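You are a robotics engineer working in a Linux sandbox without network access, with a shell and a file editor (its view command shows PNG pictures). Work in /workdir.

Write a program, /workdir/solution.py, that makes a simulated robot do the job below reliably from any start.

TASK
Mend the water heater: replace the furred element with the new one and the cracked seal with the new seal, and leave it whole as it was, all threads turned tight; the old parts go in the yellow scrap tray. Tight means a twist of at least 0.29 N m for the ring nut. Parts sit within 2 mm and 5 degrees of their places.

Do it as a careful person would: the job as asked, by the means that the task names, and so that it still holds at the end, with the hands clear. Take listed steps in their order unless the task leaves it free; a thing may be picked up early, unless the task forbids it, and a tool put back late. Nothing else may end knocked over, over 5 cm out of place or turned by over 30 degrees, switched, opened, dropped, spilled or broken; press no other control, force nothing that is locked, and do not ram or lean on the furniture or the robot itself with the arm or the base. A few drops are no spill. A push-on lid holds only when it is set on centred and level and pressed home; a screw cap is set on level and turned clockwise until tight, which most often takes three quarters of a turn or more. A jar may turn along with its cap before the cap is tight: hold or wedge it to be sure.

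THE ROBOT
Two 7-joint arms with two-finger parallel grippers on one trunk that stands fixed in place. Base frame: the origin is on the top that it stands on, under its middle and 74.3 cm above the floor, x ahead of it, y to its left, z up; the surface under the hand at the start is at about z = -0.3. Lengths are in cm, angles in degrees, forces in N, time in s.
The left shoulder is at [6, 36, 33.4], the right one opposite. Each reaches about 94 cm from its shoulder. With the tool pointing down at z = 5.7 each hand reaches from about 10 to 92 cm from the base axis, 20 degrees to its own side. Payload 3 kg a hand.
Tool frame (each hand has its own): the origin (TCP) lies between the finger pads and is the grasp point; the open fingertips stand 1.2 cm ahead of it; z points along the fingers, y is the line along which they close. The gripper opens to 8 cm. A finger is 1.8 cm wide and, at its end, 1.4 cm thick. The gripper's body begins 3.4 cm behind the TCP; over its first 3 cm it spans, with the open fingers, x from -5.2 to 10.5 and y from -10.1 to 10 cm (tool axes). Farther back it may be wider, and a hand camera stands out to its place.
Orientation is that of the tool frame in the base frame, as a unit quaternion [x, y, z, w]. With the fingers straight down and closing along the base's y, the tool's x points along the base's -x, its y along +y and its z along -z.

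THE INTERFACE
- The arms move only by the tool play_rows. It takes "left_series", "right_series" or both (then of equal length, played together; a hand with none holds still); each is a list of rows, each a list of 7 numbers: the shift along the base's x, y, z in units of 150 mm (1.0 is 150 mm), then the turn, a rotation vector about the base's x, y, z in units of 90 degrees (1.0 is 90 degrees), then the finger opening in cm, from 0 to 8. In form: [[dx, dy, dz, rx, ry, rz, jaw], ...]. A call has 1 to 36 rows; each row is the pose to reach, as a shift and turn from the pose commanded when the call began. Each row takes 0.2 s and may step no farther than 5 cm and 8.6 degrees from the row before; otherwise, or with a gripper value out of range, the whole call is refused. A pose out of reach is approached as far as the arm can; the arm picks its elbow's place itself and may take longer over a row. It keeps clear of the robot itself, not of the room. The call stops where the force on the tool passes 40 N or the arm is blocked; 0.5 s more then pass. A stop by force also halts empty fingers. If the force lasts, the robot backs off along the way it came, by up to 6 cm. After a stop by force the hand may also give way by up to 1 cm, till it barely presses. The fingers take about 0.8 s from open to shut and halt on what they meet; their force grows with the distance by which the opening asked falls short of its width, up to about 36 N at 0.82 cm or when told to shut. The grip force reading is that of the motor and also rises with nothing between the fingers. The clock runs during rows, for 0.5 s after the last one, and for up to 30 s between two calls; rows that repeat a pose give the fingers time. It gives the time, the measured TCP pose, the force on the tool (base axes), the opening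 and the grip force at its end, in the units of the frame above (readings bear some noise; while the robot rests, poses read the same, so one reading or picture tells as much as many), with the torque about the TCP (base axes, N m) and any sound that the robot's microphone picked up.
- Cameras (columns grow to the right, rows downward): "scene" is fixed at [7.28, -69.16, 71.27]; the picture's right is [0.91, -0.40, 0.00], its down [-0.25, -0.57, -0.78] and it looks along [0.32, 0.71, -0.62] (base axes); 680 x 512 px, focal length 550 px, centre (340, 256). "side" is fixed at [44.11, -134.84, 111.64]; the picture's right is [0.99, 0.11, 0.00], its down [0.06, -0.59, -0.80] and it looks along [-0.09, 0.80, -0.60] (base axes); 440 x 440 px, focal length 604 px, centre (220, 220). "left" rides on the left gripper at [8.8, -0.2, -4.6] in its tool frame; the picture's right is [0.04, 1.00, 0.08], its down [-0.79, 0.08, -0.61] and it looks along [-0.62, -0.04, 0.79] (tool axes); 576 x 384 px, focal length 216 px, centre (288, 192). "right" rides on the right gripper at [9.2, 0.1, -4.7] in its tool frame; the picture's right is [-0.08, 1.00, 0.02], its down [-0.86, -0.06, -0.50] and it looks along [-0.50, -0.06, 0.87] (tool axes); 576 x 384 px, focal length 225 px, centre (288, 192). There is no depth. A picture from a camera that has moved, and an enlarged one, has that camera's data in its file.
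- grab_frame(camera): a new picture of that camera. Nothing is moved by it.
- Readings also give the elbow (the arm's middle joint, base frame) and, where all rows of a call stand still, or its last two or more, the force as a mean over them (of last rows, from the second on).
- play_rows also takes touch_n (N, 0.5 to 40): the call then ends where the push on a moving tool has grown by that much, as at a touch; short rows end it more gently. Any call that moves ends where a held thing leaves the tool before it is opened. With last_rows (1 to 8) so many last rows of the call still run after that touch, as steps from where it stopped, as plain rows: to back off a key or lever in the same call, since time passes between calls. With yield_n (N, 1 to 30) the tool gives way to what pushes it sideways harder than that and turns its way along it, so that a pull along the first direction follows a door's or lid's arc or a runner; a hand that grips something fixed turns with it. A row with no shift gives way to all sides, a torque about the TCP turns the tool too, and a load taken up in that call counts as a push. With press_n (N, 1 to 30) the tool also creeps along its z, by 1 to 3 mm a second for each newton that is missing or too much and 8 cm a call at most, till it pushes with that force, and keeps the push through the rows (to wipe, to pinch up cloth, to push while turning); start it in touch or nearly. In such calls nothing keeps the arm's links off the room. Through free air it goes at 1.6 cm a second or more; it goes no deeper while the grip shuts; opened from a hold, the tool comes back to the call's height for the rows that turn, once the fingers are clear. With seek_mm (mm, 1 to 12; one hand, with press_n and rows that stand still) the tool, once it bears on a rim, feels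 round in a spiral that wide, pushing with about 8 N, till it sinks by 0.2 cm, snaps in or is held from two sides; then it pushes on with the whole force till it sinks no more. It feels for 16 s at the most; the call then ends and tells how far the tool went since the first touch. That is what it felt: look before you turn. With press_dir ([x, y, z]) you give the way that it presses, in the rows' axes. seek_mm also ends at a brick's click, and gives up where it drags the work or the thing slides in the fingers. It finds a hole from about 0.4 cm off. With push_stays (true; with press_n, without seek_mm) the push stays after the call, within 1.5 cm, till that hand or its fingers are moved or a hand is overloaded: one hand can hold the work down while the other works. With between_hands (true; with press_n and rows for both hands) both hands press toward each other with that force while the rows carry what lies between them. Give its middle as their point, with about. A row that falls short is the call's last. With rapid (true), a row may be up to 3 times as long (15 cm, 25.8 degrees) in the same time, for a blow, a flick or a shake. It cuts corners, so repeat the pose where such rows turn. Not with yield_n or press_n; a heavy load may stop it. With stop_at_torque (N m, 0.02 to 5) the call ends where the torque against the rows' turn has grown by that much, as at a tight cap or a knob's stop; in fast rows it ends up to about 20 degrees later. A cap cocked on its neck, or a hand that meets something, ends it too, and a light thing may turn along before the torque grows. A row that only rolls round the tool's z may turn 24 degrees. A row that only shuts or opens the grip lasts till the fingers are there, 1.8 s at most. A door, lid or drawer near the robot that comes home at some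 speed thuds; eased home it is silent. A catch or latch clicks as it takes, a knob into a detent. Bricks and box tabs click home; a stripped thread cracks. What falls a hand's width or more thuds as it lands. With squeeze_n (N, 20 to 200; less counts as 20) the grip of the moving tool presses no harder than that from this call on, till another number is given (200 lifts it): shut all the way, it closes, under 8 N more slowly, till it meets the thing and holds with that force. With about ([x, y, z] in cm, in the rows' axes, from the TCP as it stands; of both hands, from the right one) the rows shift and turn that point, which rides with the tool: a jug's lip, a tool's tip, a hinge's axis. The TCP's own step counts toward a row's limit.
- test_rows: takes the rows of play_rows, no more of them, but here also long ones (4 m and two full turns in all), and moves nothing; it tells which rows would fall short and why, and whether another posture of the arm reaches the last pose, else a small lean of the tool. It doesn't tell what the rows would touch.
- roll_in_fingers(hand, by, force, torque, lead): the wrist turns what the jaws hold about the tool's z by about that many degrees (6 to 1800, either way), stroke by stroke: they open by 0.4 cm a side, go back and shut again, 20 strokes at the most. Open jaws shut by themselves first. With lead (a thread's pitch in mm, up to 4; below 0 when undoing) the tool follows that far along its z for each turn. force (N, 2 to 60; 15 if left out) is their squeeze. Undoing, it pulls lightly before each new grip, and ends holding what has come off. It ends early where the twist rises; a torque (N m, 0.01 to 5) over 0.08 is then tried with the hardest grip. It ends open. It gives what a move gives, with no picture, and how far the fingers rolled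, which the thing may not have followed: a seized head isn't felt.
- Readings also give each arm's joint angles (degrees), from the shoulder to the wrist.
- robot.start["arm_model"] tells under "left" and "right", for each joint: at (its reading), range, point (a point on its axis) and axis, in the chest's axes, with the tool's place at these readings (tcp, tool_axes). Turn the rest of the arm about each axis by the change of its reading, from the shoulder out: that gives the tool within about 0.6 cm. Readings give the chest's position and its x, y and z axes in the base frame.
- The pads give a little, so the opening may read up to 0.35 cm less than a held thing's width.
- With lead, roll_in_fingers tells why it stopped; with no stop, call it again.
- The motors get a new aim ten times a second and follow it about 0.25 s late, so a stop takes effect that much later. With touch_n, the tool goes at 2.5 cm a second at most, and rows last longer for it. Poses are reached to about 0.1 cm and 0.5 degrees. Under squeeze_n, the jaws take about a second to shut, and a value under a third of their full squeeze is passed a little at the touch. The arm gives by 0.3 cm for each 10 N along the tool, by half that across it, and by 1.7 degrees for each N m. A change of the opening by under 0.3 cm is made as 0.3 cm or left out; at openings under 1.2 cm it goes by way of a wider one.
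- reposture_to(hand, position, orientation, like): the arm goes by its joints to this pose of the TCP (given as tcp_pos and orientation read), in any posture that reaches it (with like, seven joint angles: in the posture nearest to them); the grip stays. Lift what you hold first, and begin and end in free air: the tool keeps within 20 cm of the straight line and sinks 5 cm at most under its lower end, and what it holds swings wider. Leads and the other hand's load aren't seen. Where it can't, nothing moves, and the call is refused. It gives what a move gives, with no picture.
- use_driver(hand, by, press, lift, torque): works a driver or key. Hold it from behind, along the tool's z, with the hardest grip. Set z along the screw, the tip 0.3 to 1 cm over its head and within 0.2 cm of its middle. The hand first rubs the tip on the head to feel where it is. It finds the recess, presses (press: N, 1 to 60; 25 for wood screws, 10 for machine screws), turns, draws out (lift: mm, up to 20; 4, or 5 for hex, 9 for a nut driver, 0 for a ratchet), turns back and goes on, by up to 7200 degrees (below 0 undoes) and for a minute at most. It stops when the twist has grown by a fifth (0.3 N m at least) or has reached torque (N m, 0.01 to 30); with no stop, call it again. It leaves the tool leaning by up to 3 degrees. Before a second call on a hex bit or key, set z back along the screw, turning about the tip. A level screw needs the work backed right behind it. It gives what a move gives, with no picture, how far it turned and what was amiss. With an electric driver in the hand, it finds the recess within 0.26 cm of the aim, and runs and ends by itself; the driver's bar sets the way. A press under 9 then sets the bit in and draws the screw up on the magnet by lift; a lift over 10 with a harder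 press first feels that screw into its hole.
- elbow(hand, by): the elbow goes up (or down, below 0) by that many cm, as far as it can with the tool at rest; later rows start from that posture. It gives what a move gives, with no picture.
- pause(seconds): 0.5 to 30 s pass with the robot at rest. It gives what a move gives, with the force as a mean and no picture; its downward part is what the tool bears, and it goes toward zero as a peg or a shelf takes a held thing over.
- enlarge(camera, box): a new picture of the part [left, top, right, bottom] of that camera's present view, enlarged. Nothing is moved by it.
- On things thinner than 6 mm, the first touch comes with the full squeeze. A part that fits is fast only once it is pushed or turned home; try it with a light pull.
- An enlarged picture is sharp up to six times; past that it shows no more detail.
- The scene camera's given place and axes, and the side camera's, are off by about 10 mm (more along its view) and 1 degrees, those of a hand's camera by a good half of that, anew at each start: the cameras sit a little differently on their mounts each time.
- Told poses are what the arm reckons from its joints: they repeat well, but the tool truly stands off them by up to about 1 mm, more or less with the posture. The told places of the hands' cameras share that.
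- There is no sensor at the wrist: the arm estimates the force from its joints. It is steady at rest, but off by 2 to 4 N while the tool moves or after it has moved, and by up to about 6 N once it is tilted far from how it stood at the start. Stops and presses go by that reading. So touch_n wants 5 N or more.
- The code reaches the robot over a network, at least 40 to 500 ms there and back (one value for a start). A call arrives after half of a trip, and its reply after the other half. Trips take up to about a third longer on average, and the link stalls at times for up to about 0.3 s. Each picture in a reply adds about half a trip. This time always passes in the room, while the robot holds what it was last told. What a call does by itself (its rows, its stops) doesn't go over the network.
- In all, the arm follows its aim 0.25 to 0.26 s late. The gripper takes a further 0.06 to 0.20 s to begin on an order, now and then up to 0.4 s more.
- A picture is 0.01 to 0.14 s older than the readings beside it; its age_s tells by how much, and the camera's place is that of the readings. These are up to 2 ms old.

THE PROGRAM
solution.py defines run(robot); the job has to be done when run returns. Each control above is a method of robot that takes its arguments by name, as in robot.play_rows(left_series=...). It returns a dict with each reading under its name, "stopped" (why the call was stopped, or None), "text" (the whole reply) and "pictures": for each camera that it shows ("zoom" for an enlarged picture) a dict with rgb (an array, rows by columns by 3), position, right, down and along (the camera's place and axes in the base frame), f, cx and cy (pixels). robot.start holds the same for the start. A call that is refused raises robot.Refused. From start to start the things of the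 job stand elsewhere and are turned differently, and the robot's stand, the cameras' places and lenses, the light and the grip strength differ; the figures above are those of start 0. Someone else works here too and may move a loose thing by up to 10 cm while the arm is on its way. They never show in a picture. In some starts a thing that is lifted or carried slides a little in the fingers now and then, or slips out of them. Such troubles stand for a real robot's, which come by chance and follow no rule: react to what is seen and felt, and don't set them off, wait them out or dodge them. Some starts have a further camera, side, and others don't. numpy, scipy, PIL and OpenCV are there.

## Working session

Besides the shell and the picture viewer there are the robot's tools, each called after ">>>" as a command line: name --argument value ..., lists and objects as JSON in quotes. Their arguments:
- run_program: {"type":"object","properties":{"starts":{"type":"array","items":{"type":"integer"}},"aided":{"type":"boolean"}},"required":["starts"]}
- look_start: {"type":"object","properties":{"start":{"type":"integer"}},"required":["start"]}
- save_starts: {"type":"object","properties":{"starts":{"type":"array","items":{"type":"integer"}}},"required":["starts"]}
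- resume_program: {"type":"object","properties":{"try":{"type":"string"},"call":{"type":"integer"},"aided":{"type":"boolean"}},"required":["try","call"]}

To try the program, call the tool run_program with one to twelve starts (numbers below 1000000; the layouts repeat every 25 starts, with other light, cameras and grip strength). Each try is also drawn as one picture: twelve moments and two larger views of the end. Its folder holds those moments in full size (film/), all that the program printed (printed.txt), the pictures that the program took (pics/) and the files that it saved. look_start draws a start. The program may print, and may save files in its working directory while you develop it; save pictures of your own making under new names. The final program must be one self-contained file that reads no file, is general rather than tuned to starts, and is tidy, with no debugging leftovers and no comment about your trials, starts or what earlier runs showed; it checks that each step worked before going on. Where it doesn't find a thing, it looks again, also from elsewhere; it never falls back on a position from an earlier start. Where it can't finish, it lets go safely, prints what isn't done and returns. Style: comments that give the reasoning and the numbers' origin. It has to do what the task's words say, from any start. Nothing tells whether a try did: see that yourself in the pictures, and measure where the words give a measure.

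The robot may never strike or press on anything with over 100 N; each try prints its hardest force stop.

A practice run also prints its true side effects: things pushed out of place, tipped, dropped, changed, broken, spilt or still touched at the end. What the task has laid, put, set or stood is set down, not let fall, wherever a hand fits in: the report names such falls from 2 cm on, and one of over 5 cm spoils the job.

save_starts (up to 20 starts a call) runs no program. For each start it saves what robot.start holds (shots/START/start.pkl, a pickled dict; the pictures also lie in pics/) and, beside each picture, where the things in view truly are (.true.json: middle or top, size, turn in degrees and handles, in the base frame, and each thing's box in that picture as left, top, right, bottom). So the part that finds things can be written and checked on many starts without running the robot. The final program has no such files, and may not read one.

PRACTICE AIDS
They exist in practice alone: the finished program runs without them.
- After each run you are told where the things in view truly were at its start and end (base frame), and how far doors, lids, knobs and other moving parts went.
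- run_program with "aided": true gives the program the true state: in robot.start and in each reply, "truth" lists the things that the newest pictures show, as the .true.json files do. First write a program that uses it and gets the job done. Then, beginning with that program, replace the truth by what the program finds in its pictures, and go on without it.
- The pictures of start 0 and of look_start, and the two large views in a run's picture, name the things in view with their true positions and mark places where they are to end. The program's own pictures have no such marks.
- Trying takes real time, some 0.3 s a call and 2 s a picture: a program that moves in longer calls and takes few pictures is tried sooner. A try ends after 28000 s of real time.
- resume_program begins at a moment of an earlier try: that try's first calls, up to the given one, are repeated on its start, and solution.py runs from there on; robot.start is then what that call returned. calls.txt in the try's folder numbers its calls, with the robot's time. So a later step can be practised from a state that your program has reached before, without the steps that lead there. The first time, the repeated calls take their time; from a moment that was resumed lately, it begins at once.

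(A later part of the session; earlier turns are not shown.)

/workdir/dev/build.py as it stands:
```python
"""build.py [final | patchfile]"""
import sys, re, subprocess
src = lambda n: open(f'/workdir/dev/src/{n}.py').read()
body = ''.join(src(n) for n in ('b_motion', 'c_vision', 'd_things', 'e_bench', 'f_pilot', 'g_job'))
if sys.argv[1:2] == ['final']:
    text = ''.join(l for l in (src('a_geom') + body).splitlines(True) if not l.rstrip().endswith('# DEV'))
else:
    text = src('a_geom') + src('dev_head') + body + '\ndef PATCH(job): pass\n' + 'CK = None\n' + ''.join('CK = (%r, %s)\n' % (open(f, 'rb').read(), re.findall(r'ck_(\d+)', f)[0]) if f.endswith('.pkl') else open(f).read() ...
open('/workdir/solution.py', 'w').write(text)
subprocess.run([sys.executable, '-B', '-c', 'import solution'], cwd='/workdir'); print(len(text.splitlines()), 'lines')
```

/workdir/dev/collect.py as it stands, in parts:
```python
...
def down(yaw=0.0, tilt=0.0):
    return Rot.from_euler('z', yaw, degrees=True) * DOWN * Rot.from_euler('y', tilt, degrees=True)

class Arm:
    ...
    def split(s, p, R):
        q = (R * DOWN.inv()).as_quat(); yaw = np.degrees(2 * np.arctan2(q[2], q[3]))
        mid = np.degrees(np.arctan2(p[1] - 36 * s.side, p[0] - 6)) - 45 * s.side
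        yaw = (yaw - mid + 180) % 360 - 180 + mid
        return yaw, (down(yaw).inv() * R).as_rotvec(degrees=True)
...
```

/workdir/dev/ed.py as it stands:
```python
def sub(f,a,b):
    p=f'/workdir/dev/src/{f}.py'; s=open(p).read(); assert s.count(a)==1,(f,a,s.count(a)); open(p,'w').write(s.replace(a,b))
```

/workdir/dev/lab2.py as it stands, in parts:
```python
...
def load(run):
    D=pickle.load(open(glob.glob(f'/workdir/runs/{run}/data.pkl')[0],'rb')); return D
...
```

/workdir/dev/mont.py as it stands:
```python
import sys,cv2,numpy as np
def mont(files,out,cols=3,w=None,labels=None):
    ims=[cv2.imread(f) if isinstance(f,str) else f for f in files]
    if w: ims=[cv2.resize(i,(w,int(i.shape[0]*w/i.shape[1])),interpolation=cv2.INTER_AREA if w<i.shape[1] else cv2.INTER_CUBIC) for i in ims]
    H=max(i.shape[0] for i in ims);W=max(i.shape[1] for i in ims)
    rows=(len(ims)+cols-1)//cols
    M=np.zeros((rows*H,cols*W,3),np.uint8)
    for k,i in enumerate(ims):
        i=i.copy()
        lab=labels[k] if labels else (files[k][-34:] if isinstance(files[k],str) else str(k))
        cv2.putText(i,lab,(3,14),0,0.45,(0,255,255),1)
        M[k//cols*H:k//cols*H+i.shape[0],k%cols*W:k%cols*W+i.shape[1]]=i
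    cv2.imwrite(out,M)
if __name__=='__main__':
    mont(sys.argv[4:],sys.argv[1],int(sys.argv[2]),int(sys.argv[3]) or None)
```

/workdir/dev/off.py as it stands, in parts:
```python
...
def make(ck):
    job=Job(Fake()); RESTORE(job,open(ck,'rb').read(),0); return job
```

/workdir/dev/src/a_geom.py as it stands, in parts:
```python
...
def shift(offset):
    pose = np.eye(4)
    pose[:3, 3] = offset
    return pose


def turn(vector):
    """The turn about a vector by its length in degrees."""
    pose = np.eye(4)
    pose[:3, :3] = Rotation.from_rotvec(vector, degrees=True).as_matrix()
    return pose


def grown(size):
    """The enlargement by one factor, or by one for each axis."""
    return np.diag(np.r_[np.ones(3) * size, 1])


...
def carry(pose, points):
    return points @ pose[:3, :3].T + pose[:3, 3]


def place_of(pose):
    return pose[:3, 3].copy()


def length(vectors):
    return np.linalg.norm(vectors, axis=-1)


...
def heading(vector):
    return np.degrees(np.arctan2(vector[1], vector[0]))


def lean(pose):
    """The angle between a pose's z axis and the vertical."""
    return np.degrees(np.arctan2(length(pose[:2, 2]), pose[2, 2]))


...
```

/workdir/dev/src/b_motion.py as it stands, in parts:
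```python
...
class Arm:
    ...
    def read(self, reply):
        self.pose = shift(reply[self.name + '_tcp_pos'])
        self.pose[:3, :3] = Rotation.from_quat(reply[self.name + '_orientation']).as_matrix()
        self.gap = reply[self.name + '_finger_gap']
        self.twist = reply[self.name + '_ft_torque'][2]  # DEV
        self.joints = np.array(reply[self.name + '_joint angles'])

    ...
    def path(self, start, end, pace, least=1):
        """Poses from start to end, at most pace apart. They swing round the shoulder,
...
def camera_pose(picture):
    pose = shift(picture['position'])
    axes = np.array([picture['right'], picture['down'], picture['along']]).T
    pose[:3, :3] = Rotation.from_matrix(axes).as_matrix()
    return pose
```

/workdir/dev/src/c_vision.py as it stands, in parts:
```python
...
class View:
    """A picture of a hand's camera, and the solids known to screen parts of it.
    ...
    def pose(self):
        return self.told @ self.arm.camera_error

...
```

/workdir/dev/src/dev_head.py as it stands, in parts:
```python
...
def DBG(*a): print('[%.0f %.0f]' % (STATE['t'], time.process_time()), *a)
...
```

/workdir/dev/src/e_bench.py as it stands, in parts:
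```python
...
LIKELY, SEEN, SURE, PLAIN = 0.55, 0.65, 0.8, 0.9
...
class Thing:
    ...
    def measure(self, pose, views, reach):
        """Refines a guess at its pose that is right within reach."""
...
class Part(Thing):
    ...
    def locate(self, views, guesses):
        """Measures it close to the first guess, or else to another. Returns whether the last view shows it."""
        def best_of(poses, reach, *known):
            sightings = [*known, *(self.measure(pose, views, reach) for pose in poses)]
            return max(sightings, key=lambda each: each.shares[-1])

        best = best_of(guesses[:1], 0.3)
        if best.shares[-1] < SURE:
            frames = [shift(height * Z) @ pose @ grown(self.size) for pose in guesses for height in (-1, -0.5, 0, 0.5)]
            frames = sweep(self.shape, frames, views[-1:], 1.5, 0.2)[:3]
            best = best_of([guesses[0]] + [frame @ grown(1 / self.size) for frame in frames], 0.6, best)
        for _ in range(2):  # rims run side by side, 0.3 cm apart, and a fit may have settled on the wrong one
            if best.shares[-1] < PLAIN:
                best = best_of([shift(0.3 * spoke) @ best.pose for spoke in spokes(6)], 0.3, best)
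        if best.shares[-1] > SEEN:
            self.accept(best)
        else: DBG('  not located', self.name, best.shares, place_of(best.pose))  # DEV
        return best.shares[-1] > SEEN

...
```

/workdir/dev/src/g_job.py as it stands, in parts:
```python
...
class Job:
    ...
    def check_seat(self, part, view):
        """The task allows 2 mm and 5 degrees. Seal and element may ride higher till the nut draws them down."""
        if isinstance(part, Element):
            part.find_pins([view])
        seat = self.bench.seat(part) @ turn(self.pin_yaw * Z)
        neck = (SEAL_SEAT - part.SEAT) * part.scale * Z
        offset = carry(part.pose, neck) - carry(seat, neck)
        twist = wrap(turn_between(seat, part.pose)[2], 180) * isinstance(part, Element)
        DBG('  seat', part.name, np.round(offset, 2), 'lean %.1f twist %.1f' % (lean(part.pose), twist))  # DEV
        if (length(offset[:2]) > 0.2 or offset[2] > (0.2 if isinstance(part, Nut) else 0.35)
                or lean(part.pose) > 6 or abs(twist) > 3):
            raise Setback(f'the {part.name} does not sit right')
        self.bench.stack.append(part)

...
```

```bash
cd /workdir; awk '/== fit the new seal/{f=1} f' runs/081_start329/log.txt | grep -v "route\|straighten" | cut -c1-185 | sed -n 1,75p
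```

```text
[313 35] == fit the new seal call 163
[323 35]   survey 1 []
[335 40]   go right [19.3  3.5  1.5] [135.0, array([0., 0., 0.])] cost 2.3 [1.7 2.1 0. ]
[338 40]   saw#35 new seal  [20.77  4.94 -0.33] lean 0.3 yaw 0.0 s 1.066 [0.89] ERR [-0.03  0.04 -0.05] tilt 0 dyaw 76.0
[339 41]   not located new seal [0.09722222 0.09027778] [22.22006462  6.83068007 -1.35205513]
Trying again to fit the new seal: the new seal is not where it was.
[348 41] == fit the new seal call 179
[354 41]   survey 1 ['new seal']
[358 41]   survey 2 ['new seal']
[367 41]   survey 3 ['new seal']
[370 41]   survey 4 ['new seal']
[370 41]   find new seal 1.5 [(0.64, [33.0, 3.0, 11.0])]
[370 41]   find new seal 15 [(0.71, [26.0, 11.0, -0.0])]
[370 43]   find new seal 15 [(0.76, [26.0, 11.0, 0.0]), (0.75, [26.0, 11.0, 0.0]), (0.75, [26.0, 11.0, 0.0])]
[370 44]   saw#41 new seal  [25.65 11.32 -0.06] lean 17.0 yaw -179.8 s 1.066 [0.77 0.74 0.68 0.78 0.68] ERR [ 0.11 -0.01  0.2 ] tilt 0 dyaw 76.2
[387 53]   go right [24.6 13.2  2. ] [196.0, array([-1., 17.,  0.])] cost 9.5 [ 1.7 -2.1  0. ]
[389 53]   not located new seal [0.57638889] [25.40154671 11.31523162 -0.25205114]
Trying again to fit the new seal: the new seal is not where it was.
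[397 53] == fit the new seal call 203
[404 53]   survey 1 ['new seal']
[408 53]   survey 2 ['new seal']
[417 53]   survey 3 ['new seal']
[420 53]   survey 4 ['new seal']
[420 54]   find new seal 1.5 [(0.6, [33.0, 3.0, 12.0])]
[420 54]   find new seal 15 [(0.63, [26.0, 11.0, -0.0])]
[420 55]   find new seal 15 [(0.68, [26.0, 11.0, 0.0]), (0.68, [26.0, 11.0, 0.0]), (0.67, [26.0, 11.0, 0.0])]
[420 56]   find new seal 15 [(0.66, [26.0, 11.0, 1.0]), (0.64, [26.0, 11.0, 1.0]), (0.61, [26.0, 11.0, 1.0])]
[420 57]   find new seal 12 [(0.7, [33.0, -27.0, -0.0]), (0.64, [26.0, 11.0, -0.0]), (0.43, [69.0, 8.0, -0.0])]
[420 58]   not located new seal [0.75362319 0.66896552 0.55172414 0.55555556 0.39252336] [ 31.78395751 -28.5017818   -0.34808151]
[433 60]   not located new seal [0.71527778 0.77083333 0.68965517 0.70138889 0.57142857] [ 32.65656978 -28.92110943  -1.35160743]
[433 61]   saw#49 new seal  [25.74 11.46  0.1 ] lean 15.0 yaw -132.4 s 1.066 [0.69 0.69 0.71 0.72 0.7 ] ERR [0.23 0.09 0.37] tilt 0 dyaw -56.4
[453 70]   go right [24.7 13.2  2.1] [197.0, array([ 4., 14.,  0.])] cost 22.9 [ 1.7 -2.1  0. ]
[455 70]   not located new seal [0.59722222] [25.3850893  11.33543523 -0.29839352]
Trying again to fit the new seal: the new seal is not where it was.
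[463 70] == fit the new seal call 233
[472 70]   survey 1 ['new seal']
[476 71]   survey 2 ['new seal']
[485 71]   survey 3 ['new seal']
[489 71]   survey 4 ['new seal']
[489 71]   find new seal 1.5 [(0.6, [33.0, 3.0, 12.0])]
[489 71]   find new seal 15 [(0.55, [26.0, 11.0, -0.0])]
[489 73]   find new seal 15 [(0.58, [26.0, 11.0, 0.0]), (0.55, [26.0, 11.0, 0.0]), (0.53, [26.0, 11.0, 0.0])]
[489 74]   find new seal 15 [(0.58, [26.0, 11.0, 1.0]), (0.56, [26.0, 11.0, 1.0]), (0.53, [26.0, 11.0, 1.0])]
[489 75]   find new seal 12 [(0.56, [53.0, -22.0, -0.0]), (0.54, [26.0, 11.0, -0.0]), (0.52, [33.0, -27.0, -0.0])]
[489 76]   not located new seal [0.67361111 0.67808219 0.62043796 0.64827586 0.5625    ] [33.21228222  2.90914378 10.99023764]
[502 78]   saw#56 new seal  [33.12  3.04 10.93] lean 14.0 yaw -4.1 s 1.066 [0.71 0.67 0.51 0.65 0.66] ERR [ 7.64 -8.18 11.19] tilt 0 dyaw 71.9
[502 79]   saw#57 new seal  [25.62 11.4  -0.1 ] lean 14.8 yaw -167.9 s 1.066 [0.76 0.81 0.79 0.82 0.77] ERR [0.1  0.08 0.17] tilt 0 dyaw 88.1
[523 89]   go right [24.8 13.4  1.9] [192.0, array([-0., 15.,  0.])] cost 20.4 [ 1.7 -2.1  0. ]
[525 90]   not located new seal [0.59722222] [25.47417446 11.31758506 -0.29492017]
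Trying again to fit the new seal: the new seal is not where it was.
[532 90] == fit the new seal call 264
[540 90]   survey 1 ['new seal']
[545 90]   survey 2 ['new seal']
[554 90]   survey 3 ['new seal']
[557 90]   survey 4 ['new seal']
[557 90]   find new seal 1.5 []
[557 90]   find new seal 15 [(0.45, [26.0, 11.0, -0.0])]
[557 91]   find new seal 15 [(0.47, [26.0, 11.0, 0.0]), (0.46, [26.0, 11.0, 0.0]), (0.44, [25.0, 11.0, 0.0])]
[557 93]   find new seal 15 [(0.45, [26.0, 11.0, 1.0]), (0.41, [26.0, 11.0, 1.0]), (0.41, [26.0, 11.0, 1.0])]
[557 93]   find new seal 12 [(0.57, [53.0, -22.0, -0.0]), (0.46, [57.0, 56.0, 0.0]), (0.43, [26.0, 12.0, -0.0])]
[557 95]   not located new seal [0.6        0.47586207 0.3862069  0.51094891 0.45255474] [ 51.55205932 -23.38651227   0.67359546]
[566 95]   survey 5 ['new seal']
[566 95]   find new seal 1.5 []
[566 95]   find new seal 15 [(0.44, [26.0, 11.0, -0.0])]
[566 96]   find new seal 15 [(0.43, [26.0, 11.0, 0.0]), (0.43, [26.0, 11.0, -0.0]), (0.42, [26.0, 11.0, 0.0])]
[566 97]   find new seal 15 [(0.78, [28.0, 19.0, 2.0]), (0.42, [26.0, 11.0, 2.0]), (0.42, [26.0, 11.0, 2.0])]
[566 98]   saw#65 new seal  [27.08 19.05  1.6 ] lean 62.2 yaw 166.5 s 1.066 [0.67 0.89 0.46 0.8  0.89] ERR [1.26 7.8  1.62] tilt 0 dyaw 62.5
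Trying again to fit the new seal: no hand can get at the new seal.
[585 109] == fit the new seal call 288
[591 109]   survey 1 ['new seal']
[595 109]   survey 2 ['new seal']
[604 109]   survey 3 ['new seal']
[607 109]   survey 4 ['new seal']
[607 109]   find new seal 1.5 []
[607 109]   find new seal 15 [(0.43, [26.0, 12.0, -0.0])]
```

```bash
cd /workdir && rm -f /tmp/m.png && python3 dev/lab2.py 3 520 081_start329:35,40,41,42,50,58 2>&1 | tail -3; ls -la /tmp/m.png
```

```text
-rw-r--r-- 1 agent agent 1444740 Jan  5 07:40 /tmp/m.png
```

View /tmp/m.png

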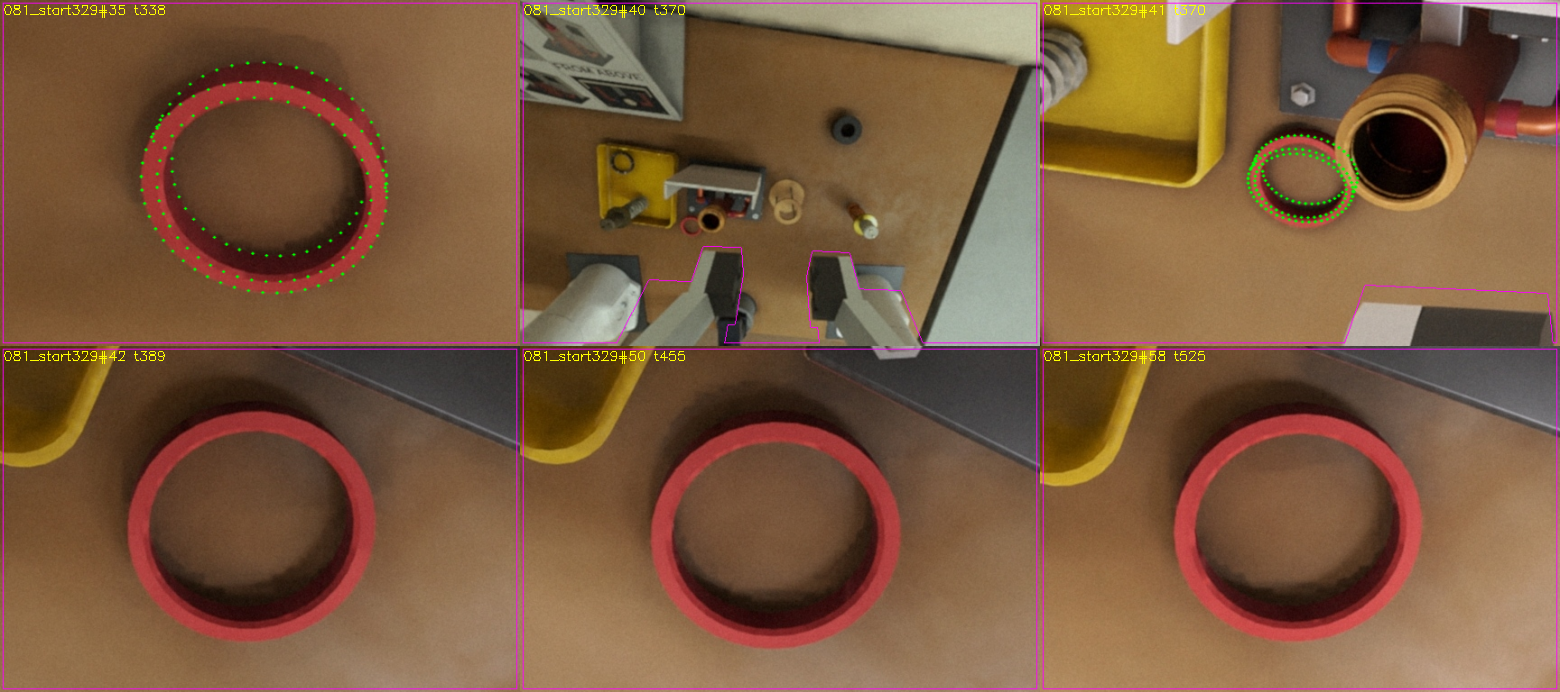

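```bash
cd /workdir && cat dev/off.py | cut -c1-240; cat dev/src/c_vision.py
```

```text
"""offline job from a checkpoint: job=make('runs/X/ck_N.pkl')"""
import sys,pickle; sys.path.insert(0,'/workdir'); sys.dont_write_bytecode=True
from solution import *
import solution
np.set_printoptions(suppress=True, linewidth=250, legacy='1.25')
class Fake:
    start=pickle.load(open('/workdir/shots/0/start.pkl','rb')); Refused=KeyError
def make(ck):
    job=Job(Fake()); RESTORE(job,open(ck,'rb').read(),0); return job


# ----------------------------------------------------------------------------
# Seeing. Colours change too much from bench to bench to rely on, so things are
# found and measured by laying the edges of their shapes over the pictures.
# ----------------------------------------------------------------------------

SHARP, ROUGH = 0.02, 0.08  # how far a real edge strays from its model: turned, or faceted or wound
FAINT_SLOPE = 4.0          # grey levels a pixel; grain and the mottling of the bench stay below it


class Lathe:
    """A body of revolution. Each corner of its section is (radius, height, rim, side):
    the tolerances of the rim there and of the side up to the next corner, 0 if unused."""

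    CELL = 0.04  # the grain of the section's bitmap, which tells what the body hides

    def __init__(self, corners, offset=(0, 0, 0)):
        self.corners, self.offset = np.array(corners, float), np.array(offset, float)
        cells = np.round(self.corners[:, :2] / self.CELL).astype(np.int32) + (0, 1)
        self.section = np.zeros(cells.max(axis=0)[::-1] + 2, np.uint8)
        cv2.fillPoly(self.section, [cells], 1)

    def raised(self, height):
        return Lathe(self.corners, self.offset + height * Z)

    def edges(self, eye, spacing):
        """Rows of point, tangent and tolerance along the rims and the two skylines."""
        eye = eye - self.offset
        rows = [np.zeros((0, 7))]
        for (radius, height, rim, side), (radius2, height2, _, _) in zip(self.corners, np.roll(self.corners, -1, 0)):
            if rim:
                out = spokes(max(8, int(2 * np.pi * radius / spacing)))
                rows.append(np.c_[out * radius + height * Z, np.cross(Z, out), np.full(len(out), rim)])
            if side:
                # The line of sight grazes the side where the side's normal is square to it.
                slope = (radius2 - radius) / (height2 - height)
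                cosine = (radius + slope * (eye[2] - height)) / max(length(eye[:2]), 1e-6)
                for sign in (-1, 1) if abs(cosine) < 1 else ():
                    out = turn((heading(eye) + sign * np.degrees(np.arccos(cosine))) * Z)[:3, 0]
                    rows.append(straight_edge(out * radius + height * Z, out * radius2 + height2 * Z, spacing, side))
        return np.concatenate(rows) + np.r_[self.offset, 0, 0, 0, 0]

    def hides(self, eye, points):
        steps = np.geomspace(0.25, 14, 32)[:, None, None]
        along = points - self.offset + steps * unit(eye - points)
        rows, columns = self.section.shape
        row = np.clip(np.round(along[..., 2] / self.CELL).astype(int) + 1, 0, rows - 1)
        # Two cells further out, so that a skyline is not hidden by the side it grazes.
        column = np.clip(np.round(length(along[..., :2]) / self.CELL).astype(int), 0, columns - 1)
        return (self.section[row, column] & self.section[row, np.minimum(column + 2, columns - 1)]).any(axis=0)


def straight_edge(start, end, spacing, tolerance):
    start, end = np.array(start, float), np.array(end, float)
    count = max(1, round(length(end - start) / spacing))
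    shares = (np.arange(count)[:, None] + 0.5) / count
    return np.c_[start + shares * (end - start), np.tile(np.r_[unit(end - start), tolerance], (count, 1))]


class Shape:
    """What a thing shows of itself: turned bodies, chains of straight edges, and blocks that hide some."""

    def __init__(self, lathes=(), chains=(), blocks=(), spacing=0.3, tolerance=2 * SHARP):
        self.lathes, self.blocks, self.spacing = lathes, blocks, spacing
        self.lines = [straight_edge(a, b, 2 * spacing, tolerance) for chain in chains for a, b in zip(chain, chain[1:])]

    def outline(self, eye):
        """Points, tangents and tolerances of the edges in sight of an eye, all in the shape's own frame."""
        rows = np.concatenate(self.lines + [lathe.edges(eye, self.spacing) for lathe in self.lathes])
        seen = length(np.cross(rows[:, 3:6], unit(eye - rows[:, :3]))) > 0.3  # not end on
        for lathe in self.lathes:
            seen[seen] = ~lathe.hides(eye, rows[seen, :3])
        for block in self.blocks:
            seen[seen] = ~block.hides(eye, rows[seen, :3], -0.1)
        seen[0] |= not seen.any()  # a wild guess may put the eye inside the shape; one point keeps the sums defined
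        return rows[seen, :3], rows[seen, 3:6], rows[seen, 6]


class View:
    """A picture of a hand's camera, and the solids known to screen parts of it.
    Its pose follows what is learnt about the camera's seat."""

    def __init__(self, arm, picture, screens=()):
        self.arm, self.told, self.screens = arm, camera_pose(picture), screens
        self.focal = picture['f']
        self.centre = np.array([picture['cx'], picture['cy']]) - 0.5  # to array indices
        self.image = cv2.GaussianBlur(np.float32(picture['rgb']), (0, 0), 0.9)
        self.fields = {}
        SNAP(self, picture)  # DEV
        self.free = np.zeros(self.image.shape[:2], np.uint8)
        self.free[3:-3, 3:-3] = 1
        to_camera = np.linalg.inv(arm.mount @ arm.camera_error)
        for box in arm.finger_boxes(arm.gap) + [((-2.2, -10.3, -4.5), (2.2, 10.3, -3.4))]:
            corners = self.pixels(carry(to_camera, box_points(*box, spacing=99)))
            cv2.fillConvexPoly(self.free, cv2.convexHull(np.int32(corners)), 0)

    @property
    def pose(self):
        return self.told @ self.arm.camera_error

    def pixels(self, points):
        """The picture's column and row for points in the camera's frame."""
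        return self.centre + self.focal * points[..., :2] / np.maximum(points[..., 2:], 0.5)

    def at(self, layer, pixels):
        height, width = self.free.shape
        return layer[np.clip(pixels[..., 1] + 0.5, 0, height - 1).astype(np.intp),
                     np.clip(pixels[..., 0] + 0.5, 0, width - 1).astype(np.intp)]

    def edge_field(self, slack):
        """For each pixel a vector that tells how surely an edge runs within slack pixels (its length,
        under 1) and which way (half its angle). Clutter averages out to nothing in it."""
        level = max(0, round(2 * np.log2(max(slack, 0.1))) + 1)
        if level not in self.fields:
            slope = (cv2.Sobel(self.image, cv2.CV_32F, 1, 0) + 1j * cv2.Sobel(self.image, cv2.CV_32F, 0, 1)) / 8
            field = (slope ** 2).sum(axis=2)
            field = field / (np.abs(field) + FAINT_SLOPE ** 2) * self.free
            if level:
                spread = 2 ** (level / 2 - 1)
                field = cv2.GaussianBlur(field.real, (0, 0), spread) + 1j * cv2.GaussianBlur(field.imag, (0, 0), spread)
                field *= np.hypot(1, spread / 1.8)  # an edge is a ridge about 1.8 px wide; keep its height
                field /= np.maximum(1, np.abs(field))
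            self.fields[level] = np.float32(np.dstack([field.real, field.imag]))
        return self.fields[level]

    def trace(self, shape, to_camera):
        """A shape's outline: own points, the same in the camera's frame, normals in the picture, tolerances."""
        own, tangents, tolerances = shape.outline(place_of(np.linalg.inv(to_camera)))
        points = carry(to_camera, own)
        along = unit(self.pixels(carry(to_camera, own + 0.05 * tangents)) - self.pixels(points))
        return own, points, along[:, ::-1] * (1, -1), tolerances

    def nearest_edges(self, pixels, normals, reach):
        """Looks along each normal, up to reach pixels: the offset of the likeliest edge and its strength."""
        steps = np.linspace(-1, 1, 33)
        tangents = normals[:, ::-1] * (1, -1)
        profile = 0
        for aside in (-2, 0, 2):
            spots = (pixels + aside * tangents)[:, None] + (reach[:, None] * steps)[..., None] * normals[:, None]
            profile = profile + cv2.remap(self.image, np.float32(spots), None, cv2.INTER_CUBIC,
                                          borderMode=cv2.BORDER_REPLICATE) / 3
        slope = length(profile[:, 4:] - profile[:, :-4]) / (reach[:, None] / 4)
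        left, middle, right = slope[:, :-2], slope[:, 1:-1], slope[:, 2:]
        strength = middle ** 2 / (middle ** 2 + FAINT_SLOPE ** 2) * ((middle > left) & (middle >= right))
        best = np.arange(len(pixels)), np.argmax(strength * middle ** 0.3 * np.exp(-1.5 * steps[3:-3] ** 2), axis=1)
        crest = (right - left)[best] / np.maximum(2 * (2 * middle - left - right)[best], 1e-6)
        return (steps[3:-3][best[1]] + np.clip(crest, -0.5, 0.5) / 16) * reach, strength[best]


def look(arm, shape=None, frame=None, screens=()):
    """A new picture from a hand's camera, enlarged round a shape if one is given."""
    if shape is None:
        return View(arm, arm.robot.grab_frame(camera=arm.name)['pictures'][arm.name])
    lens = arm.robot.start['pictures'][arm.name]
    whole = np.array(lens['rgb'].shape[1::-1])
    to_camera = np.linalg.inv(arm.pose @ arm.mount @ arm.camera_error) @ frame
    points = carry(to_camera, shape.outline(place_of(np.linalg.inv(to_camera)))[0])
    points = np.r_[points + (1.2, 1.2, 0), points - (1.2, 1.2, 0)]  # it may not be quite where it is thought to be
    pixels = (lens['cx'], lens['cy']) + lens['f'] * points[:, :2] / np.maximum(points[:, 2:], 1)
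    half = whole / 2 * np.clip((np.ptp(pixels, axis=0) / whole).max(), 1 / 5, 0.99)  # sharp up to six times
    middle = np.clip((pixels.min(axis=0) + pixels.max(axis=0)) / 2, half, whole - half)
    box = np.r_[middle - half, middle + half].astype(int).tolist()
    return View(arm, arm.robot.enlarge(camera=arm.name, box=box)['pictures']['zoom'], screens)


def mostly(scores):
    """The mean of the views' scores, leaving out one view in three, which may be blocked."""
    return np.sort(scores, axis=0)[len(scores) // 3:].mean(axis=0)


def match(shape, frame, views, offsets, slack):
    """For each offset of a frame, how well the shape's edges lie on the views', from 0 to 1."""
    scores = []
    for view in views:
        from_base = np.linalg.inv(view.pose)
        _, points, normals, _ = view.trace(shape, from_base @ frame)
        stride = len(points) // 100 + 1
        points, normals = points[::stride], normals[::stride]
        x, y, depth = np.float32(points.T)[:, None] + np.float32(from_base[:3, :3] @ offsets.T)[..., None]
        spread = np.float32(view.focal) / np.maximum(depth, 0.5)
        pixels = x * spread + np.float32(view.centre[0]), y * spread + np.float32(view.centre[1])
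        field = cv2.remap(view.edge_field(slack * float(spread.mean())), *pixels, cv2.INTER_NEAREST)
        doubled = (normals @ (1, 1j)) ** 2
        agreement = field.reshape(len(offsets), -1) @ np.float32(np.c_[doubled.real, doubled.imag]).ravel()
        seen = cv2.remap(view.free, *pixels, cv2.INTER_NEAREST).sum(axis=1)
        scores.append(agreement / np.maximum(seen, 0.6 * len(points)))
    return mostly(scores)


def sweep(shape, frames, views, reach, step, taken=()):
    """Slides each frame over a level square, except into solids that are taken.
    Returns each one at its best place, the best first, without near repeats."""
    ticks = np.arange(-round(reach / step), round(reach / step) + 1) * step
    square = np.array([(x, y, 0) for x in ticks for y in ticks])
    found = []
    for frame in frames:
        offsets = square
        for solid in taken:
            if solid.distance(place_of(frame)) < 1.5 * reach:
                offsets = offsets[solid.distance(place_of(frame) + offsets + 0.8 * Z) > 0]
        if len(offsets):
            scores = match(shape, frame, views, offsets, step)
            found.append((scores.max(), shift(offsets[scores.argmax()]) @ frame))
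    best = []
    for _, frame in sorted(found, key=lambda entry: -entry[0])[:100]:
        if all(length((frame - other)[:3, 3]) > 2 or length((frame - other)[:3, 1]) > 0.5 for other in best):
            best.append(frame)
    return best


class Sight:
    """The points of a shape's outline in one view, each paired with the likeliest edge within reach of it."""

    def __init__(self, view, shape, to_camera, reach):
        own, points, normals, tolerances = view.trace(shape, to_camera)
        pixels, grain = view.pixels(points), np.maximum(points[:, 2], 1) / view.focal
        tolerances = np.hypot(tolerances, 0.5 * grain)
        offsets, strengths = view.nearest_edges(pixels, normals, np.maximum((reach + tolerances) / grain, 3))
        seen = view.at(view.free, pixels) > 0
        for screen in view.screens:
            seen &= ~screen.hides(place_of(view.pose), carry(view.pose, points), -0.1)
        self.view, self.count = view, len(own)
        self.own, self.edges = own[seen], (pixels + offsets[:, None] * normals)[seen]
        self.normals = (normals * grain[:, None])[seen]
        self.strengths, self.tolerances = strengths[seen], tolerances[seen]

    def misses(self, to_camera):
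        return ((self.view.pixels(carry(to_camera, self.own)) - self.edges) * self.normals).sum(axis=1)

    def share(self, to_camera):
        """A glimpse proves little, so the share is never taken of less than half the outline."""
        found = (np.abs(self.misses(to_camera)) < 2 * self.tolerances) & (self.strengths > 0.35)
        return found.sum() / max(len(found), self.count / 2)


def fit(shape, views, to_cameras, spreads, reaches):
    """Adjusts numbers, each expected within its spread of zero, till the outline lies on the edges.

    to_cameras(numbers) gives the shape's pose in each view's camera frame. Edges are sought anew within
    each of the reaches. Returns the numbers and, for each view, the share of the outline that found its edge.
    """
    steps = np.diag(spreads)[np.nonzero(spreads)]
    amounts = np.zeros(len(steps))
    for reach in reaches:
        sights = [Sight(view, shape, to_camera, reach) for view, to_camera in zip(views, to_cameras(amounts @ steps))]

        def misses(trial):
            return np.concatenate([sight.misses(pose) for sight, pose in zip(sights, to_cameras(trial @ steps))])

        miss = misses(amounts)
        rates = np.array([misses(amounts + 0.01 * one) - miss for one in np.eye(len(steps))]).T / 0.01
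        strengths = np.concatenate([sight.strengths for sight in sights])
        scale = np.hypot(np.concatenate([sight.tolerances for sight in sights]), reach / 4)
        change = np.zeros(len(steps))
        for _ in range(4):
            # Stray edges fade out; neighbouring points err alike, so about eight count as one.
            weights = strengths / scale ** 2 / (1 + ((miss + rates @ change) / scale) ** 2) / 8
            pulls = rates.T * weights
            change = np.linalg.solve(pulls @ rates + np.eye(len(steps)), -pulls @ miss - amounts)
        amounts = amounts + change
    numbers = amounts @ steps
    return numbers, np.array([sight.share(pose) for sight, pose in zip(sights, to_cameras(numbers))])


def nudged(pose, numbers, pivot=0.0):
    """The pose shifted by numbers[:3], and turned by numbers[3:6] in its own axes about a point on its z axis."""
    return shift(numbers[:3]) @ pose @ shift(pivot * Z) @ turn(numbers[3:6]) @ shift(-pivot * Z)
```

```bash
cd /workdir && sed -n 1,155p dev/src/a_geom.py; ls dev dev/*.py | head -80 | tr '\n' ' '
```

```text
"""Mends the water heater.

The ring nut comes off, the furred element and the cracked seal go in the scrap tray, the new
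seal and the new element go in, and the nut is screwed back on till it is tight.

Everything is found with a hand's camera, by fitting the outlines of the things to its pictures.
Each part is measured before it is gripped, again in the fingers, and once more when it has been
set down. A step whose check fails is tried anew from a fresh look at the bench, which also covers
a part that someone has moved or that has slipped out of the fingers.
"""

import contextlib
import functools
import heapq
import itertools
from collections import namedtuple

import cv2
import numpy as np
from scipy.sparse.csgraph import dijkstra
from scipy.spatial.transform import Rotation


class Setback(Exception):
    """A step went wrong in a way that a new look and another attempt may cure."""


class Overload(Setback):
    """The robot stopped a move because the force on the tool passed its limit."""


class GiveUp(Exception):
    """The job cannot be finished."""


# ----------------------------------------------------------------------------
# Geometry. Lengths are in cm and angles in degrees. A pose is a 4 x 4 matrix;
# a frame is a pose that also enlarges a thing's model to its true size.
# ----------------------------------------------------------------------------

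X, Y, Z = np.eye(3)


def shift(offset):
    pose = np.eye(4)
    pose[:3, 3] = offset
    return pose


def turn(vector):
    """The turn about a vector by its length in degrees."""
    pose = np.eye(4)
    pose[:3, :3] = Rotation.from_rotvec(vector, degrees=True).as_matrix()
    return pose


def grown(size):
    """The enlargement by one factor, or by one for each axis."""
    return np.diag(np.r_[np.ones(3) * size, 1])


def turn_between(start, end):
    """The rotation vector, in base axes, that takes one pose's axes to another's."""
    return Rotation.from_matrix(end[:3, :3] @ start[:3, :3].T).as_rotvec(degrees=True)


def carry(pose, points):
    return points @ pose[:3, :3].T + pose[:3, 3]


def place_of(pose):
    return pose[:3, 3].copy()


def length(vectors):
    return np.linalg.norm(vectors, axis=-1)


def unit(vectors):
    return vectors / np.maximum(length(vectors), 1e-9)[..., None]


def heading(vector):
    return np.degrees(np.arctan2(vector[1], vector[0]))


def lean(pose):
    """The angle between a pose's z axis and the vertical."""
    return np.degrees(np.arctan2(length(pose[:2, 2]), pose[2, 2]))


def wrap(angle, period=360):
    return (angle + period / 2) % period - period / 2


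def far_apart(pose, other):
    """Whether two poses differ by more than the margins of a planned move allow for."""
    return length(place_of(pose - other)) > 1 or length(turn_between(pose, other)) > 8


def pointing_down(place, yaw=0.0, tilt=0.0):
    """A tool pose. Tilt is about the closing line and raises the camera's side."""
    return shift(place) @ turn(yaw * Z) @ turn((180 + tilt) * Y)


def box_points(low, high, spacing=1.5):
    """Points all over the faces of a box."""
    ticks = [np.linspace(a, b, int(np.ceil(abs(b - a) / spacing)) + 1) for a, b in zip(low, high)]
    points = np.array(list(itertools.product(*ticks)))
    return points[(np.isclose(points, low) | np.isclose(points, high)).any(axis=1)]


def spokes(count):
    """Unit vectors spread evenly round the z axis."""
    angles = np.arange(count) * 2 * np.pi / count
    return np.c_[np.cos(angles), np.sin(angles), np.zeros(count)]


class Solid:
    """A convex body, given by the outward normals and offsets of its faces."""

    def __init__(self, normals, offsets):
        self.normals, self.offsets = np.array(normals, float), np.array(offsets, float)

    @classmethod
    def box(cls, low, high):
        return cls(np.r_[-np.eye(3), np.eye(3)], np.r_[-np.array(low), high])

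    @classmethod
    def drum(cls, radius, bottom, top):
        return cls(np.r_[spokes(16), [-Z, Z]], [radius] * 16 + [-bottom, top])

    def at(self, frame):
        normals = self.normals @ np.linalg.inv(frame[:3, :3])
        return Solid(unit(normals), (self.offsets + normals @ frame[:3, 3]) / length(normals))

    def distance(self, points):
        """How far points lie outside; near corners it errs on the safe side."""
        return (points @ self.normals.T - self.offsets).max(axis=-1)

    def rise_over(self, points, margin):
        """How far points have to rise to pass over it by a margin; minus infinity for those beside it."""
        rates = np.where(np.abs(self.normals[:, 2]) < 1e-6, 1e-6, self.normals[:, 2])
        crossings = (self.offsets + margin - points @ self.normals.T) / rates
        leaves = crossings[..., rates > 0].min(axis=-1)
        return np.where(crossings[..., rates < 0].max(axis=-1, initial=-1e3) < leaves, leaves, -np.inf)

    def hides(self, eye, points, skin):
        """Which points the body, grown by skin, hides from an eye."""
        room = self.offsets + skin - self.normals @ eye
        rate = (points - eye) @ self.normals.T
        crossing = room / np.where(np.abs(rate) < 1e-9, 1e-9, rate)
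        enters = np.where(rate < 0, crossing, 0).max(axis=1, initial=0)
        leaves = np.where(rate >= 0, crossing, 1).min(axis=1, initial=1)
        return enters < leaves
dev/base.py dev/build.py dev/cal.py dev/collect.py dev/data.py dev/dims.py dev/drop.py dev/ed.py dev/ends.py dev/exp_seal.py dev/final_v1.py dev/lab.py dev/lab2.py dev/mont.py dev/off.py dev/pic_at.py  dev: NOTES.md base.py build.py cal.pkl cal.py collect.py data.py dims.py drop.py ed.py ends.py exp_seal.py final_v1.py lab.py lab2.py mont.py off.py pic_at.py src stub.sh 
```

```bash
cd /workdir && cat >> dev/off.py <<'EOF'
def view_of(job, d, screens=()):
    arm=[a for a in job.pilot.arms if a.name==d['hand']][0]
    pic=dict(d['pic']); pic['rgb']=cv2.imdecode(pic['jpg'],1)[:,:,::-1]
    arm.pose=d['tool']; arm.gap=d['gap']; arm.camera_error=d['E']; arm.mount=np.linalg.inv(d['tool'])@camera_pose(pic)
    return View(arm,pic,screens)
EOF
cat > /tmp/t1.py <<'EOF'
import sys; sys.path.insert(0,'/workdir/dev')
from off import *
job=make('runs/081_start329/ck_179.pkl'); D=pickle.load(open('runs/081_start329/data.pkl','rb'))
seal=job.bench.new_seal
print(job.bench.level)
for i in (42,50,58):
    v=view_of(job,D[i]); s=seal.measure(shift((25.5,11.3,-0.3)),[v],0.3); print(i,s.shares,place_of(s.pose).round(2),round(lean(s.pose),1))
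for idx in ((37,38,39,40,41),(43,44,45,46,49),(51,52,53,54,57)):
    vs=[view_of(job,D[i]) for i in idx]; s=seal.measure(shift((25.5,11.3,-0.3)),vs,0.3); print(idx,s.shares.round(2),place_of(s.pose).round(2),round(lean(s.pose),1))
EOF
python3 /tmp/t1.py 2>&1 | tail
```

```text
-0.352948132926443
42 [0.80555556] [25.41 11.34 -0.34] 0.2
50 [0.83216783] [25.44 11.37 -0.35] 0.3
58 [0.86013986] [25.42 11.34 -0.32] 0.4
(37, 38, 39, 40, 41) [0.73 0.55 0.62 0.67 0.87] [25.57 11.28 -0.19] 0.6
(43, 44, 45, 46, 49) [0.74 0.7  0.73 0.73 0.91] [25.49 11.58 -0.65] 0.9
(51, 52, 53, 54, 57) [0.78 0.57 0.75 0.67 0.78] [25.51 11.37 -0.51] 1.1
```

```bash
cd /workdir && cat > /tmp/e2.py <<'EOF'
import sys; sys.path.insert(0,'dev')
from ed import sub
sub('e_bench', '''        for _ in range(2):  # rims run side by side''', '''        if best.shares[-1] < SURE:  # its shadow makes a flat seal seem to lean; a nut looks much the same on its head
            middle = shift(carry(best.pose, self.middle * Z)) @ turn(heading(best.pose[:, 0]) * Z)
            on_end = [middle @ turn(tip * Y) @ shift(-self.middle * Z) for tip in self.RESTS if tip % 180 == 0]
            best = best_of(on_end, 0.6, best)
        for _ in range(2):  # rims run side by side''')
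sub('g_job', '''        """The task allows 2 mm and 5 degrees. Seal and element may ride higher till the nut draws them down."""''',
 '''        """The task allows 2 mm and 5 degrees. Seal and element may ride higher till the nut draws them down.
        The nut is centred by its thread, so what shows of it to one side is the camera's error."""''')
sub('g_job', '''        if (length(offset[:2]) > 0.2 or offset[2] > (0.2 if isinstance(part, Nut) else 0.35)
                or lean(part.pose) > 6 or abs(twist) > 3):''', '''        aside, above = (0.4, 0.2) if isinstance(part, Nut) else (0.2, 0.35)
        if length(offset[:2]) > aside or offset[2] > above or lean(part.pose) > 6 or abs(twist) > 3:''')
EOF
python3 /tmp/e2.py && python3 dev/build.py && cat > /tmp/t2.py <<'EOF'
import sys; sys.path.insert(0,'/workdir/dev')
from off import *
job=make('runs/081_start329/ck_179.pkl'); D=pickle.load(open('runs/081_start329/data.pkl','rb'))
seal=job.bench.new_seal
def P(d,p): return d['fits'][-1][1]@grown(1/p.size)
for i,g in ((42,41),(50,49),(58,57)):
    v=view_of(job,D[i]); print(i,seal.locate([v],[P(D[g],seal)]),place_of(seal.pose).round(2),round(lean(seal.pose),1))
for idx in ((37,38,39,40,41),(43,44,45,46,49),(51,52,53,54,57)):
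    vs=[view_of(job,D[i]) for i in idx]; print(idx,seal.locate(vs,[P(D[idx[-1]],seal)]),place_of(seal.pose).round(2),round(lean(seal.pose),1))
job=make('runs/081_start325/ck_421.pkl'); D=pickle.load(open('runs/081_start325/data.pkl','rb')); nut=job.bench.nut
for i,d in enumerate(D):
    if d['fits'] and d['fits'][-1][0]=='ring nut' and 'ring nut' in d['T']:
        v=view_of(job,d); p=P(d,nut); ok=nut.locate([v],[p]); print(i,ok,round(lean(p)),'->',round(lean(nut.pose)),'true',d['T']['ring nut'].get('tilt'),end=' | ')
EOF
python3 /tmp/t2.py 2>&1 | tail -12 | cut -c1-2500
```

```text
1853 lines
42 True [25.42 11.35 -0.33] 0.5
50 True [25.44 11.37 -0.34] 0.4
58 True [25.42 11.34 -0.33] 0.3
(37, 38, 39, 40, 41) True [25.59 11.26 -0.15] 0.9
(43, 44, 45, 46, 49) True [25.49 11.59 -0.67] 1.1
(51, 52, 53, 54, 57) True [25.51 11.38 -0.51] 1.2
19 True 1 -> 1 true 0 | 20 True 1 -> 1 true 0 | 21 True 0 -> 0 true 0 | 26 True 1 -> 1 true 0 | 27 True 1 -> 1 true 0 | 28 True 1 -> 0 true 0 | 29 True 0 -> 0 true 0 | 34 True 7 -> 179 true 180 | 35 True 4 -> 179 true 180 | 36 True 2 -> 179 true 180 | 37 True 3 -> 179 true 180 | 44 True 179 -> 179 true 180 | 45 True 179 -> 179 true 180 | 46 True 179 -> 179 true 180 | 47 True 180 -> 180 true 180 | 53 True 3 -> 178 true 180 | 54 True 2 -> 179 true 180 | 55 True 2 -> 180 true 180 | 56 True 2 -> 179 true 180 | 57 True 0 -> 179 true 178 | 58 True 2 -> 180 true 180 | 99 True 3 -> 179 true 180 | 100 True 2 -> 179 true 180 | 101 True 2 -> 179 true 180 | 102 True 30 -> 29 true 178 | 103 True 30 -> 29 true 178 | 104 True 0 -> 179 true 178 | 105 True 2 -> 179 true 180 | 109 True 2 -> 179 true 180 | 110 True 2 -> 179 true 180 | 111 True 2 -> 179 true 180 | 112 True 0 -> 179 true 178 | 113 True 0 -> 178 true 178 | 114 True 2 -> 180 true 180 | 115 True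 32 -> 33 true 178 | 116 True 0 -> 179 true 178 | 117 True 0 -> 178 true 178 | 123 True 179 -> 179 true 180 | 124 True 179 -> 179 true 180 | 125 True 179 -> 179 true 180 | 126 True 179 -> 179 true 180 | 127 True 100 -> 100 true 100 | 128 True 100 -> 100 true 90 | 131 True 91 -> 90 true 90 | 134 True 90 -> 90 true 90 | 135 True 90 -> 90 true 90 | 136 True 90 -> 90 true 90 | 137 True 1 -> 1 true 0 | 138 True 0 -> 0 true 1 | 139 True 1 -> 1 true 0 | 142 True 1 -> 2 true 0 | 143 True 1 -> 1 true 0 | 144 True 0 -> 0 true 0 | 145 True 0 -> 0 true 1 | 146 True 0 -> 0 true 0 | 147 True 1 -> 1 true 0 | 
```

```bash
cd /workdir && cat dev/src/dev_tail.py | cut -c1-200; cat > dev/exp_yaw.py <<'EOF'
def PATCH(job):
    def tell(what):
        job.robot.grab_frame(camera='scene'); job.robot.grab_frame(camera=job.arm.name)
        e, n = TRUTH['new element'], TRUTH['ring nut']
        DBG('  TRUE', what, np.round(place_of(job.arm.pose), 2), 'element', e['centre'], e['yaw'], e.get('tilt'), 'nut', n['centre'], n['yaw'], n.get('tilt'))
    for name in ('regrip', 'twist', 'land'):
        def wrapped(*a, _f=getattr(job, name), _n=name, **k):
            r = _f(*a, **k); tell(_n); return r
        setattr(job, name, wrapped)
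EOF
python3 dev/build.py dev/exp_yaw.py runs/081_start333/ck_254.pkl
```

```text
def run(robot):
    out = sys.stdout; sys.stdout = open('log.txt', 'w', buffering=1); STATE['on'] = 1; np.set_printoptions(suppress=True, linewidth=250, legacy='1.25')
    try: job = Job(Spy(robot)); CK and RESTORE(job, *CK); PATCH(job); job.run()
    except Exception: print('CRASH', traceback.format_exc()); print('CRASH', traceback.format_exc()[-600:], file=out)
    finally: DBG('end', 'elbow', STATE.get('ey'), 'press', STATE.get('press')); pickle.dump(DATA, open('data.pkl', 'wb')); sys.stdout.close(); sys.stdout = out
    for l in open('log.txt'):
        if "INJECTED" not in l and l.startswith(("Trying", "Stopped", "The heater")) or '] end ' in l: print(l.strip()[:150])
1863 lines
```

>>> resume_program --try "081_start333" --call 254 --aided true

```text
start 333: the program ran to its end; ended at 650 s after 120 calls; force stops 0; side effects: none; picture: runs/082_start333/film.png
truly, at the start (base frame, cm): new seal middle [29.1, -18.0, 0.5], turned 108.0 degrees; new element middle [18.9, -4.5, 5.9], turned 65.0 degrees; ring nut middle [32.2, 0.2, 11.8], turned -83.0 degrees; furred element middle [32.2, 0.2, 10.3], turned -83.0 degrees; yellow scrap tray top [24.2, 17.2, 0.4], turned -77.0 degrees; leaflet middle [52.0, 35.8, 12.8], turned -91.0 degrees; element stand middle [49.4, -16.6, 4.5], turned -75.0 degrees
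truly, at the end (base frame, cm): new seal middle [32.2, 0.2, 11.8], turned -88.0 degrees; new element middle [32.2, 0.2, 10.3], turned 97.0 degrees; ring nut middle [32.2, 0.2, 11.7], turned -150.0 degrees; furred element middle [19.1, 15.8, 6.4], turned -38.0 degrees; cracked seal middle [27.1, 19.5, 0.9], turned 62.0 degrees; yellow scrap tray top [24.2, 17.3, 0.4], turned -77.0 degrees
The heater is mended, and the old parts are in the tray.
[650 3] end elbow (36.21, 649.9) press None
```

```bash
cd /workdir && d=$(ls -d runs/*_start333 | tail -1); echo $d; grep TRUE $d/log.txt | cut -c1-170
```

```text
runs/082_start333
[508 2]   TRUE land [32.14  0.26 14.62] element [32.1, 0.2, 10.3] 97.0 0 nut [32.2, 0.1, 13.2] 35.0 0
[516 2]   TRUE regrip [32.16  0.3  14.28] element [32.1, 0.2, 10.3] 97.0 0 nut [32.2, 0.2, 12.8] 35.0 0
[524 2]   TRUE twist [32.06  0.28 14.11] element [32.1, 0.2, 10.3] 97.0 0 nut [32.2, 0.2, 12.6] 175.0 0
[536 2]   TRUE regrip [32.12  0.29 14.08] element [32.1, 0.2, 10.3] 97.0 0 nut [32.2, 0.2, 12.6] 175.0 0
[547 2]   TRUE twist [32.09  0.29 13.89] element [32.1, 0.2, 10.3] 97.0 0 nut [32.2, 0.2, 12.4] -45.0 0
[559 2]   TRUE regrip [32.13  0.31 13.89] element [32.1, 0.2, 10.3] 97.0 0 nut [32.2, 0.2, 12.4] -45.0 0
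[569 2]   TRUE twist [32.08  0.29 13.71] element [32.1, 0.2, 10.3] 97.0 0 nut [32.2, 0.2, 12.2] 95.0 0
[580 2]   TRUE regrip [32.11  0.28 13.68] element [32.1, 0.2, 10.3] 97.0 0 nut [32.2, 0.2, 12.2] 95.0 0
[588 2]   TRUE twist [32.12  0.27 13.47] element [32.1, 0.2, 10.3] 97.0 0 nut [32.2, 0.2, 12.0] -125.0 0
[599 2]   TRUE regrip [32.12  0.29 13.47] element [32.1, 0.2, 10.3] 97.0 0 nut [32.2, 0.2, 12.0] -125.0 0
[606 2]   TRUE twist [32.09  0.27 13.27] element [32.1, 0.2, 10.3] 97.0 0 nut [32.2, 0.2, 11.9] 15.0 0
[619 2]   TRUE regrip [32.18  0.32 13.36] element [32.1, 0.2, 10.3] 97.0 0 nut [32.2, 0.2, 11.9] 14.0 0
[625 2]   TRUE twist [32.05  0.23 13.23] element [32.2, 0.2, 10.3] 97.0 0 nut [32.2, 0.2, 11.7] -149.0 0
[630 2]   TRUE regrip [32.1   0.28 13.38] element [32.2, 0.2, 10.3] 97.0 0 nut [32.2, 0.2, 11.7] -149.0 0
[631 2]   TRUE twist [32.1   0.28 13.38] element [32.2, 0.2, 10.3] 97.0 0 nut [32.2, 0.2, 11.7] -150.0 0
[636 2]   TRUE regrip [32.11  0.28 13.38] element [32.2, 0.2, 10.3] 97.0 0 nut [32.2, 0.2, 11.7] -150.0 0
[638 2]   TRUE twist [32.11  0.27 13.38] element [32.2, 0.2, 10.3] 97.0 0 nut [32.2, 0.2, 11.7] -150.0 0
```

```bash
cd /workdir && cat > /tmp/t3.py <<'EOF'
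import pickle,glob,numpy as np
def w(a): return (a+90)%180-90
for r in ('081_start333','081_start325'):
    D=pickle.load(open(f'runs/{r}/data.pkl','rb')); last=None
    for i,d in enumerate(D):
        e=d['T'].get('new element')
        if e and (last is None or abs(e['yaw']-last)>1.5): print(r,i,d['tag'],e['centre'],e['yaw']); last=e['yaw']
out=[]
for f in sorted(glob.glob('runs/0[4-8]*/data.pkl')):
    log=open(f.replace('data.pkl','log.txt')).read()
    if 'is mended' not in log: continue
    D=pickle.load(open(f,'rb'))
    if not D: continue
    T=D[-1]['T']
    if 'home' in T and 'new element' in T: out.append((f.split('/')[1].replace('_start','/'),int(w(T['new element']['yaw']-T['home']['yaw']))))
print(len(out),[o for o in out if abs(o[1])>=3])
EOF
python3 /tmp/t3.py 2>&1 | tail -30 | cut -c1-900
```

```text
081_start333 0 t10 [18.9, -4.5, 5.9] 65.0
081_start333 54 t445 [32.1, 0.1, 21.3] 97.0
081_start333 64 t637 [32.1, 0.2, 10.3] 111.0
081_start325 0 t13 [24.3, -16.7, 5.7] 133.0
081_start325 95 t908 [34.1, 2.5, 21.2] -89.0
081_start325 147 t1879 [34.2, 2.7, 10.1] -74.0
70 [('073/303', -3), ('076/318', 3), ('081/325', 17), ('081/326', -3), ('081/333', 14)]
```

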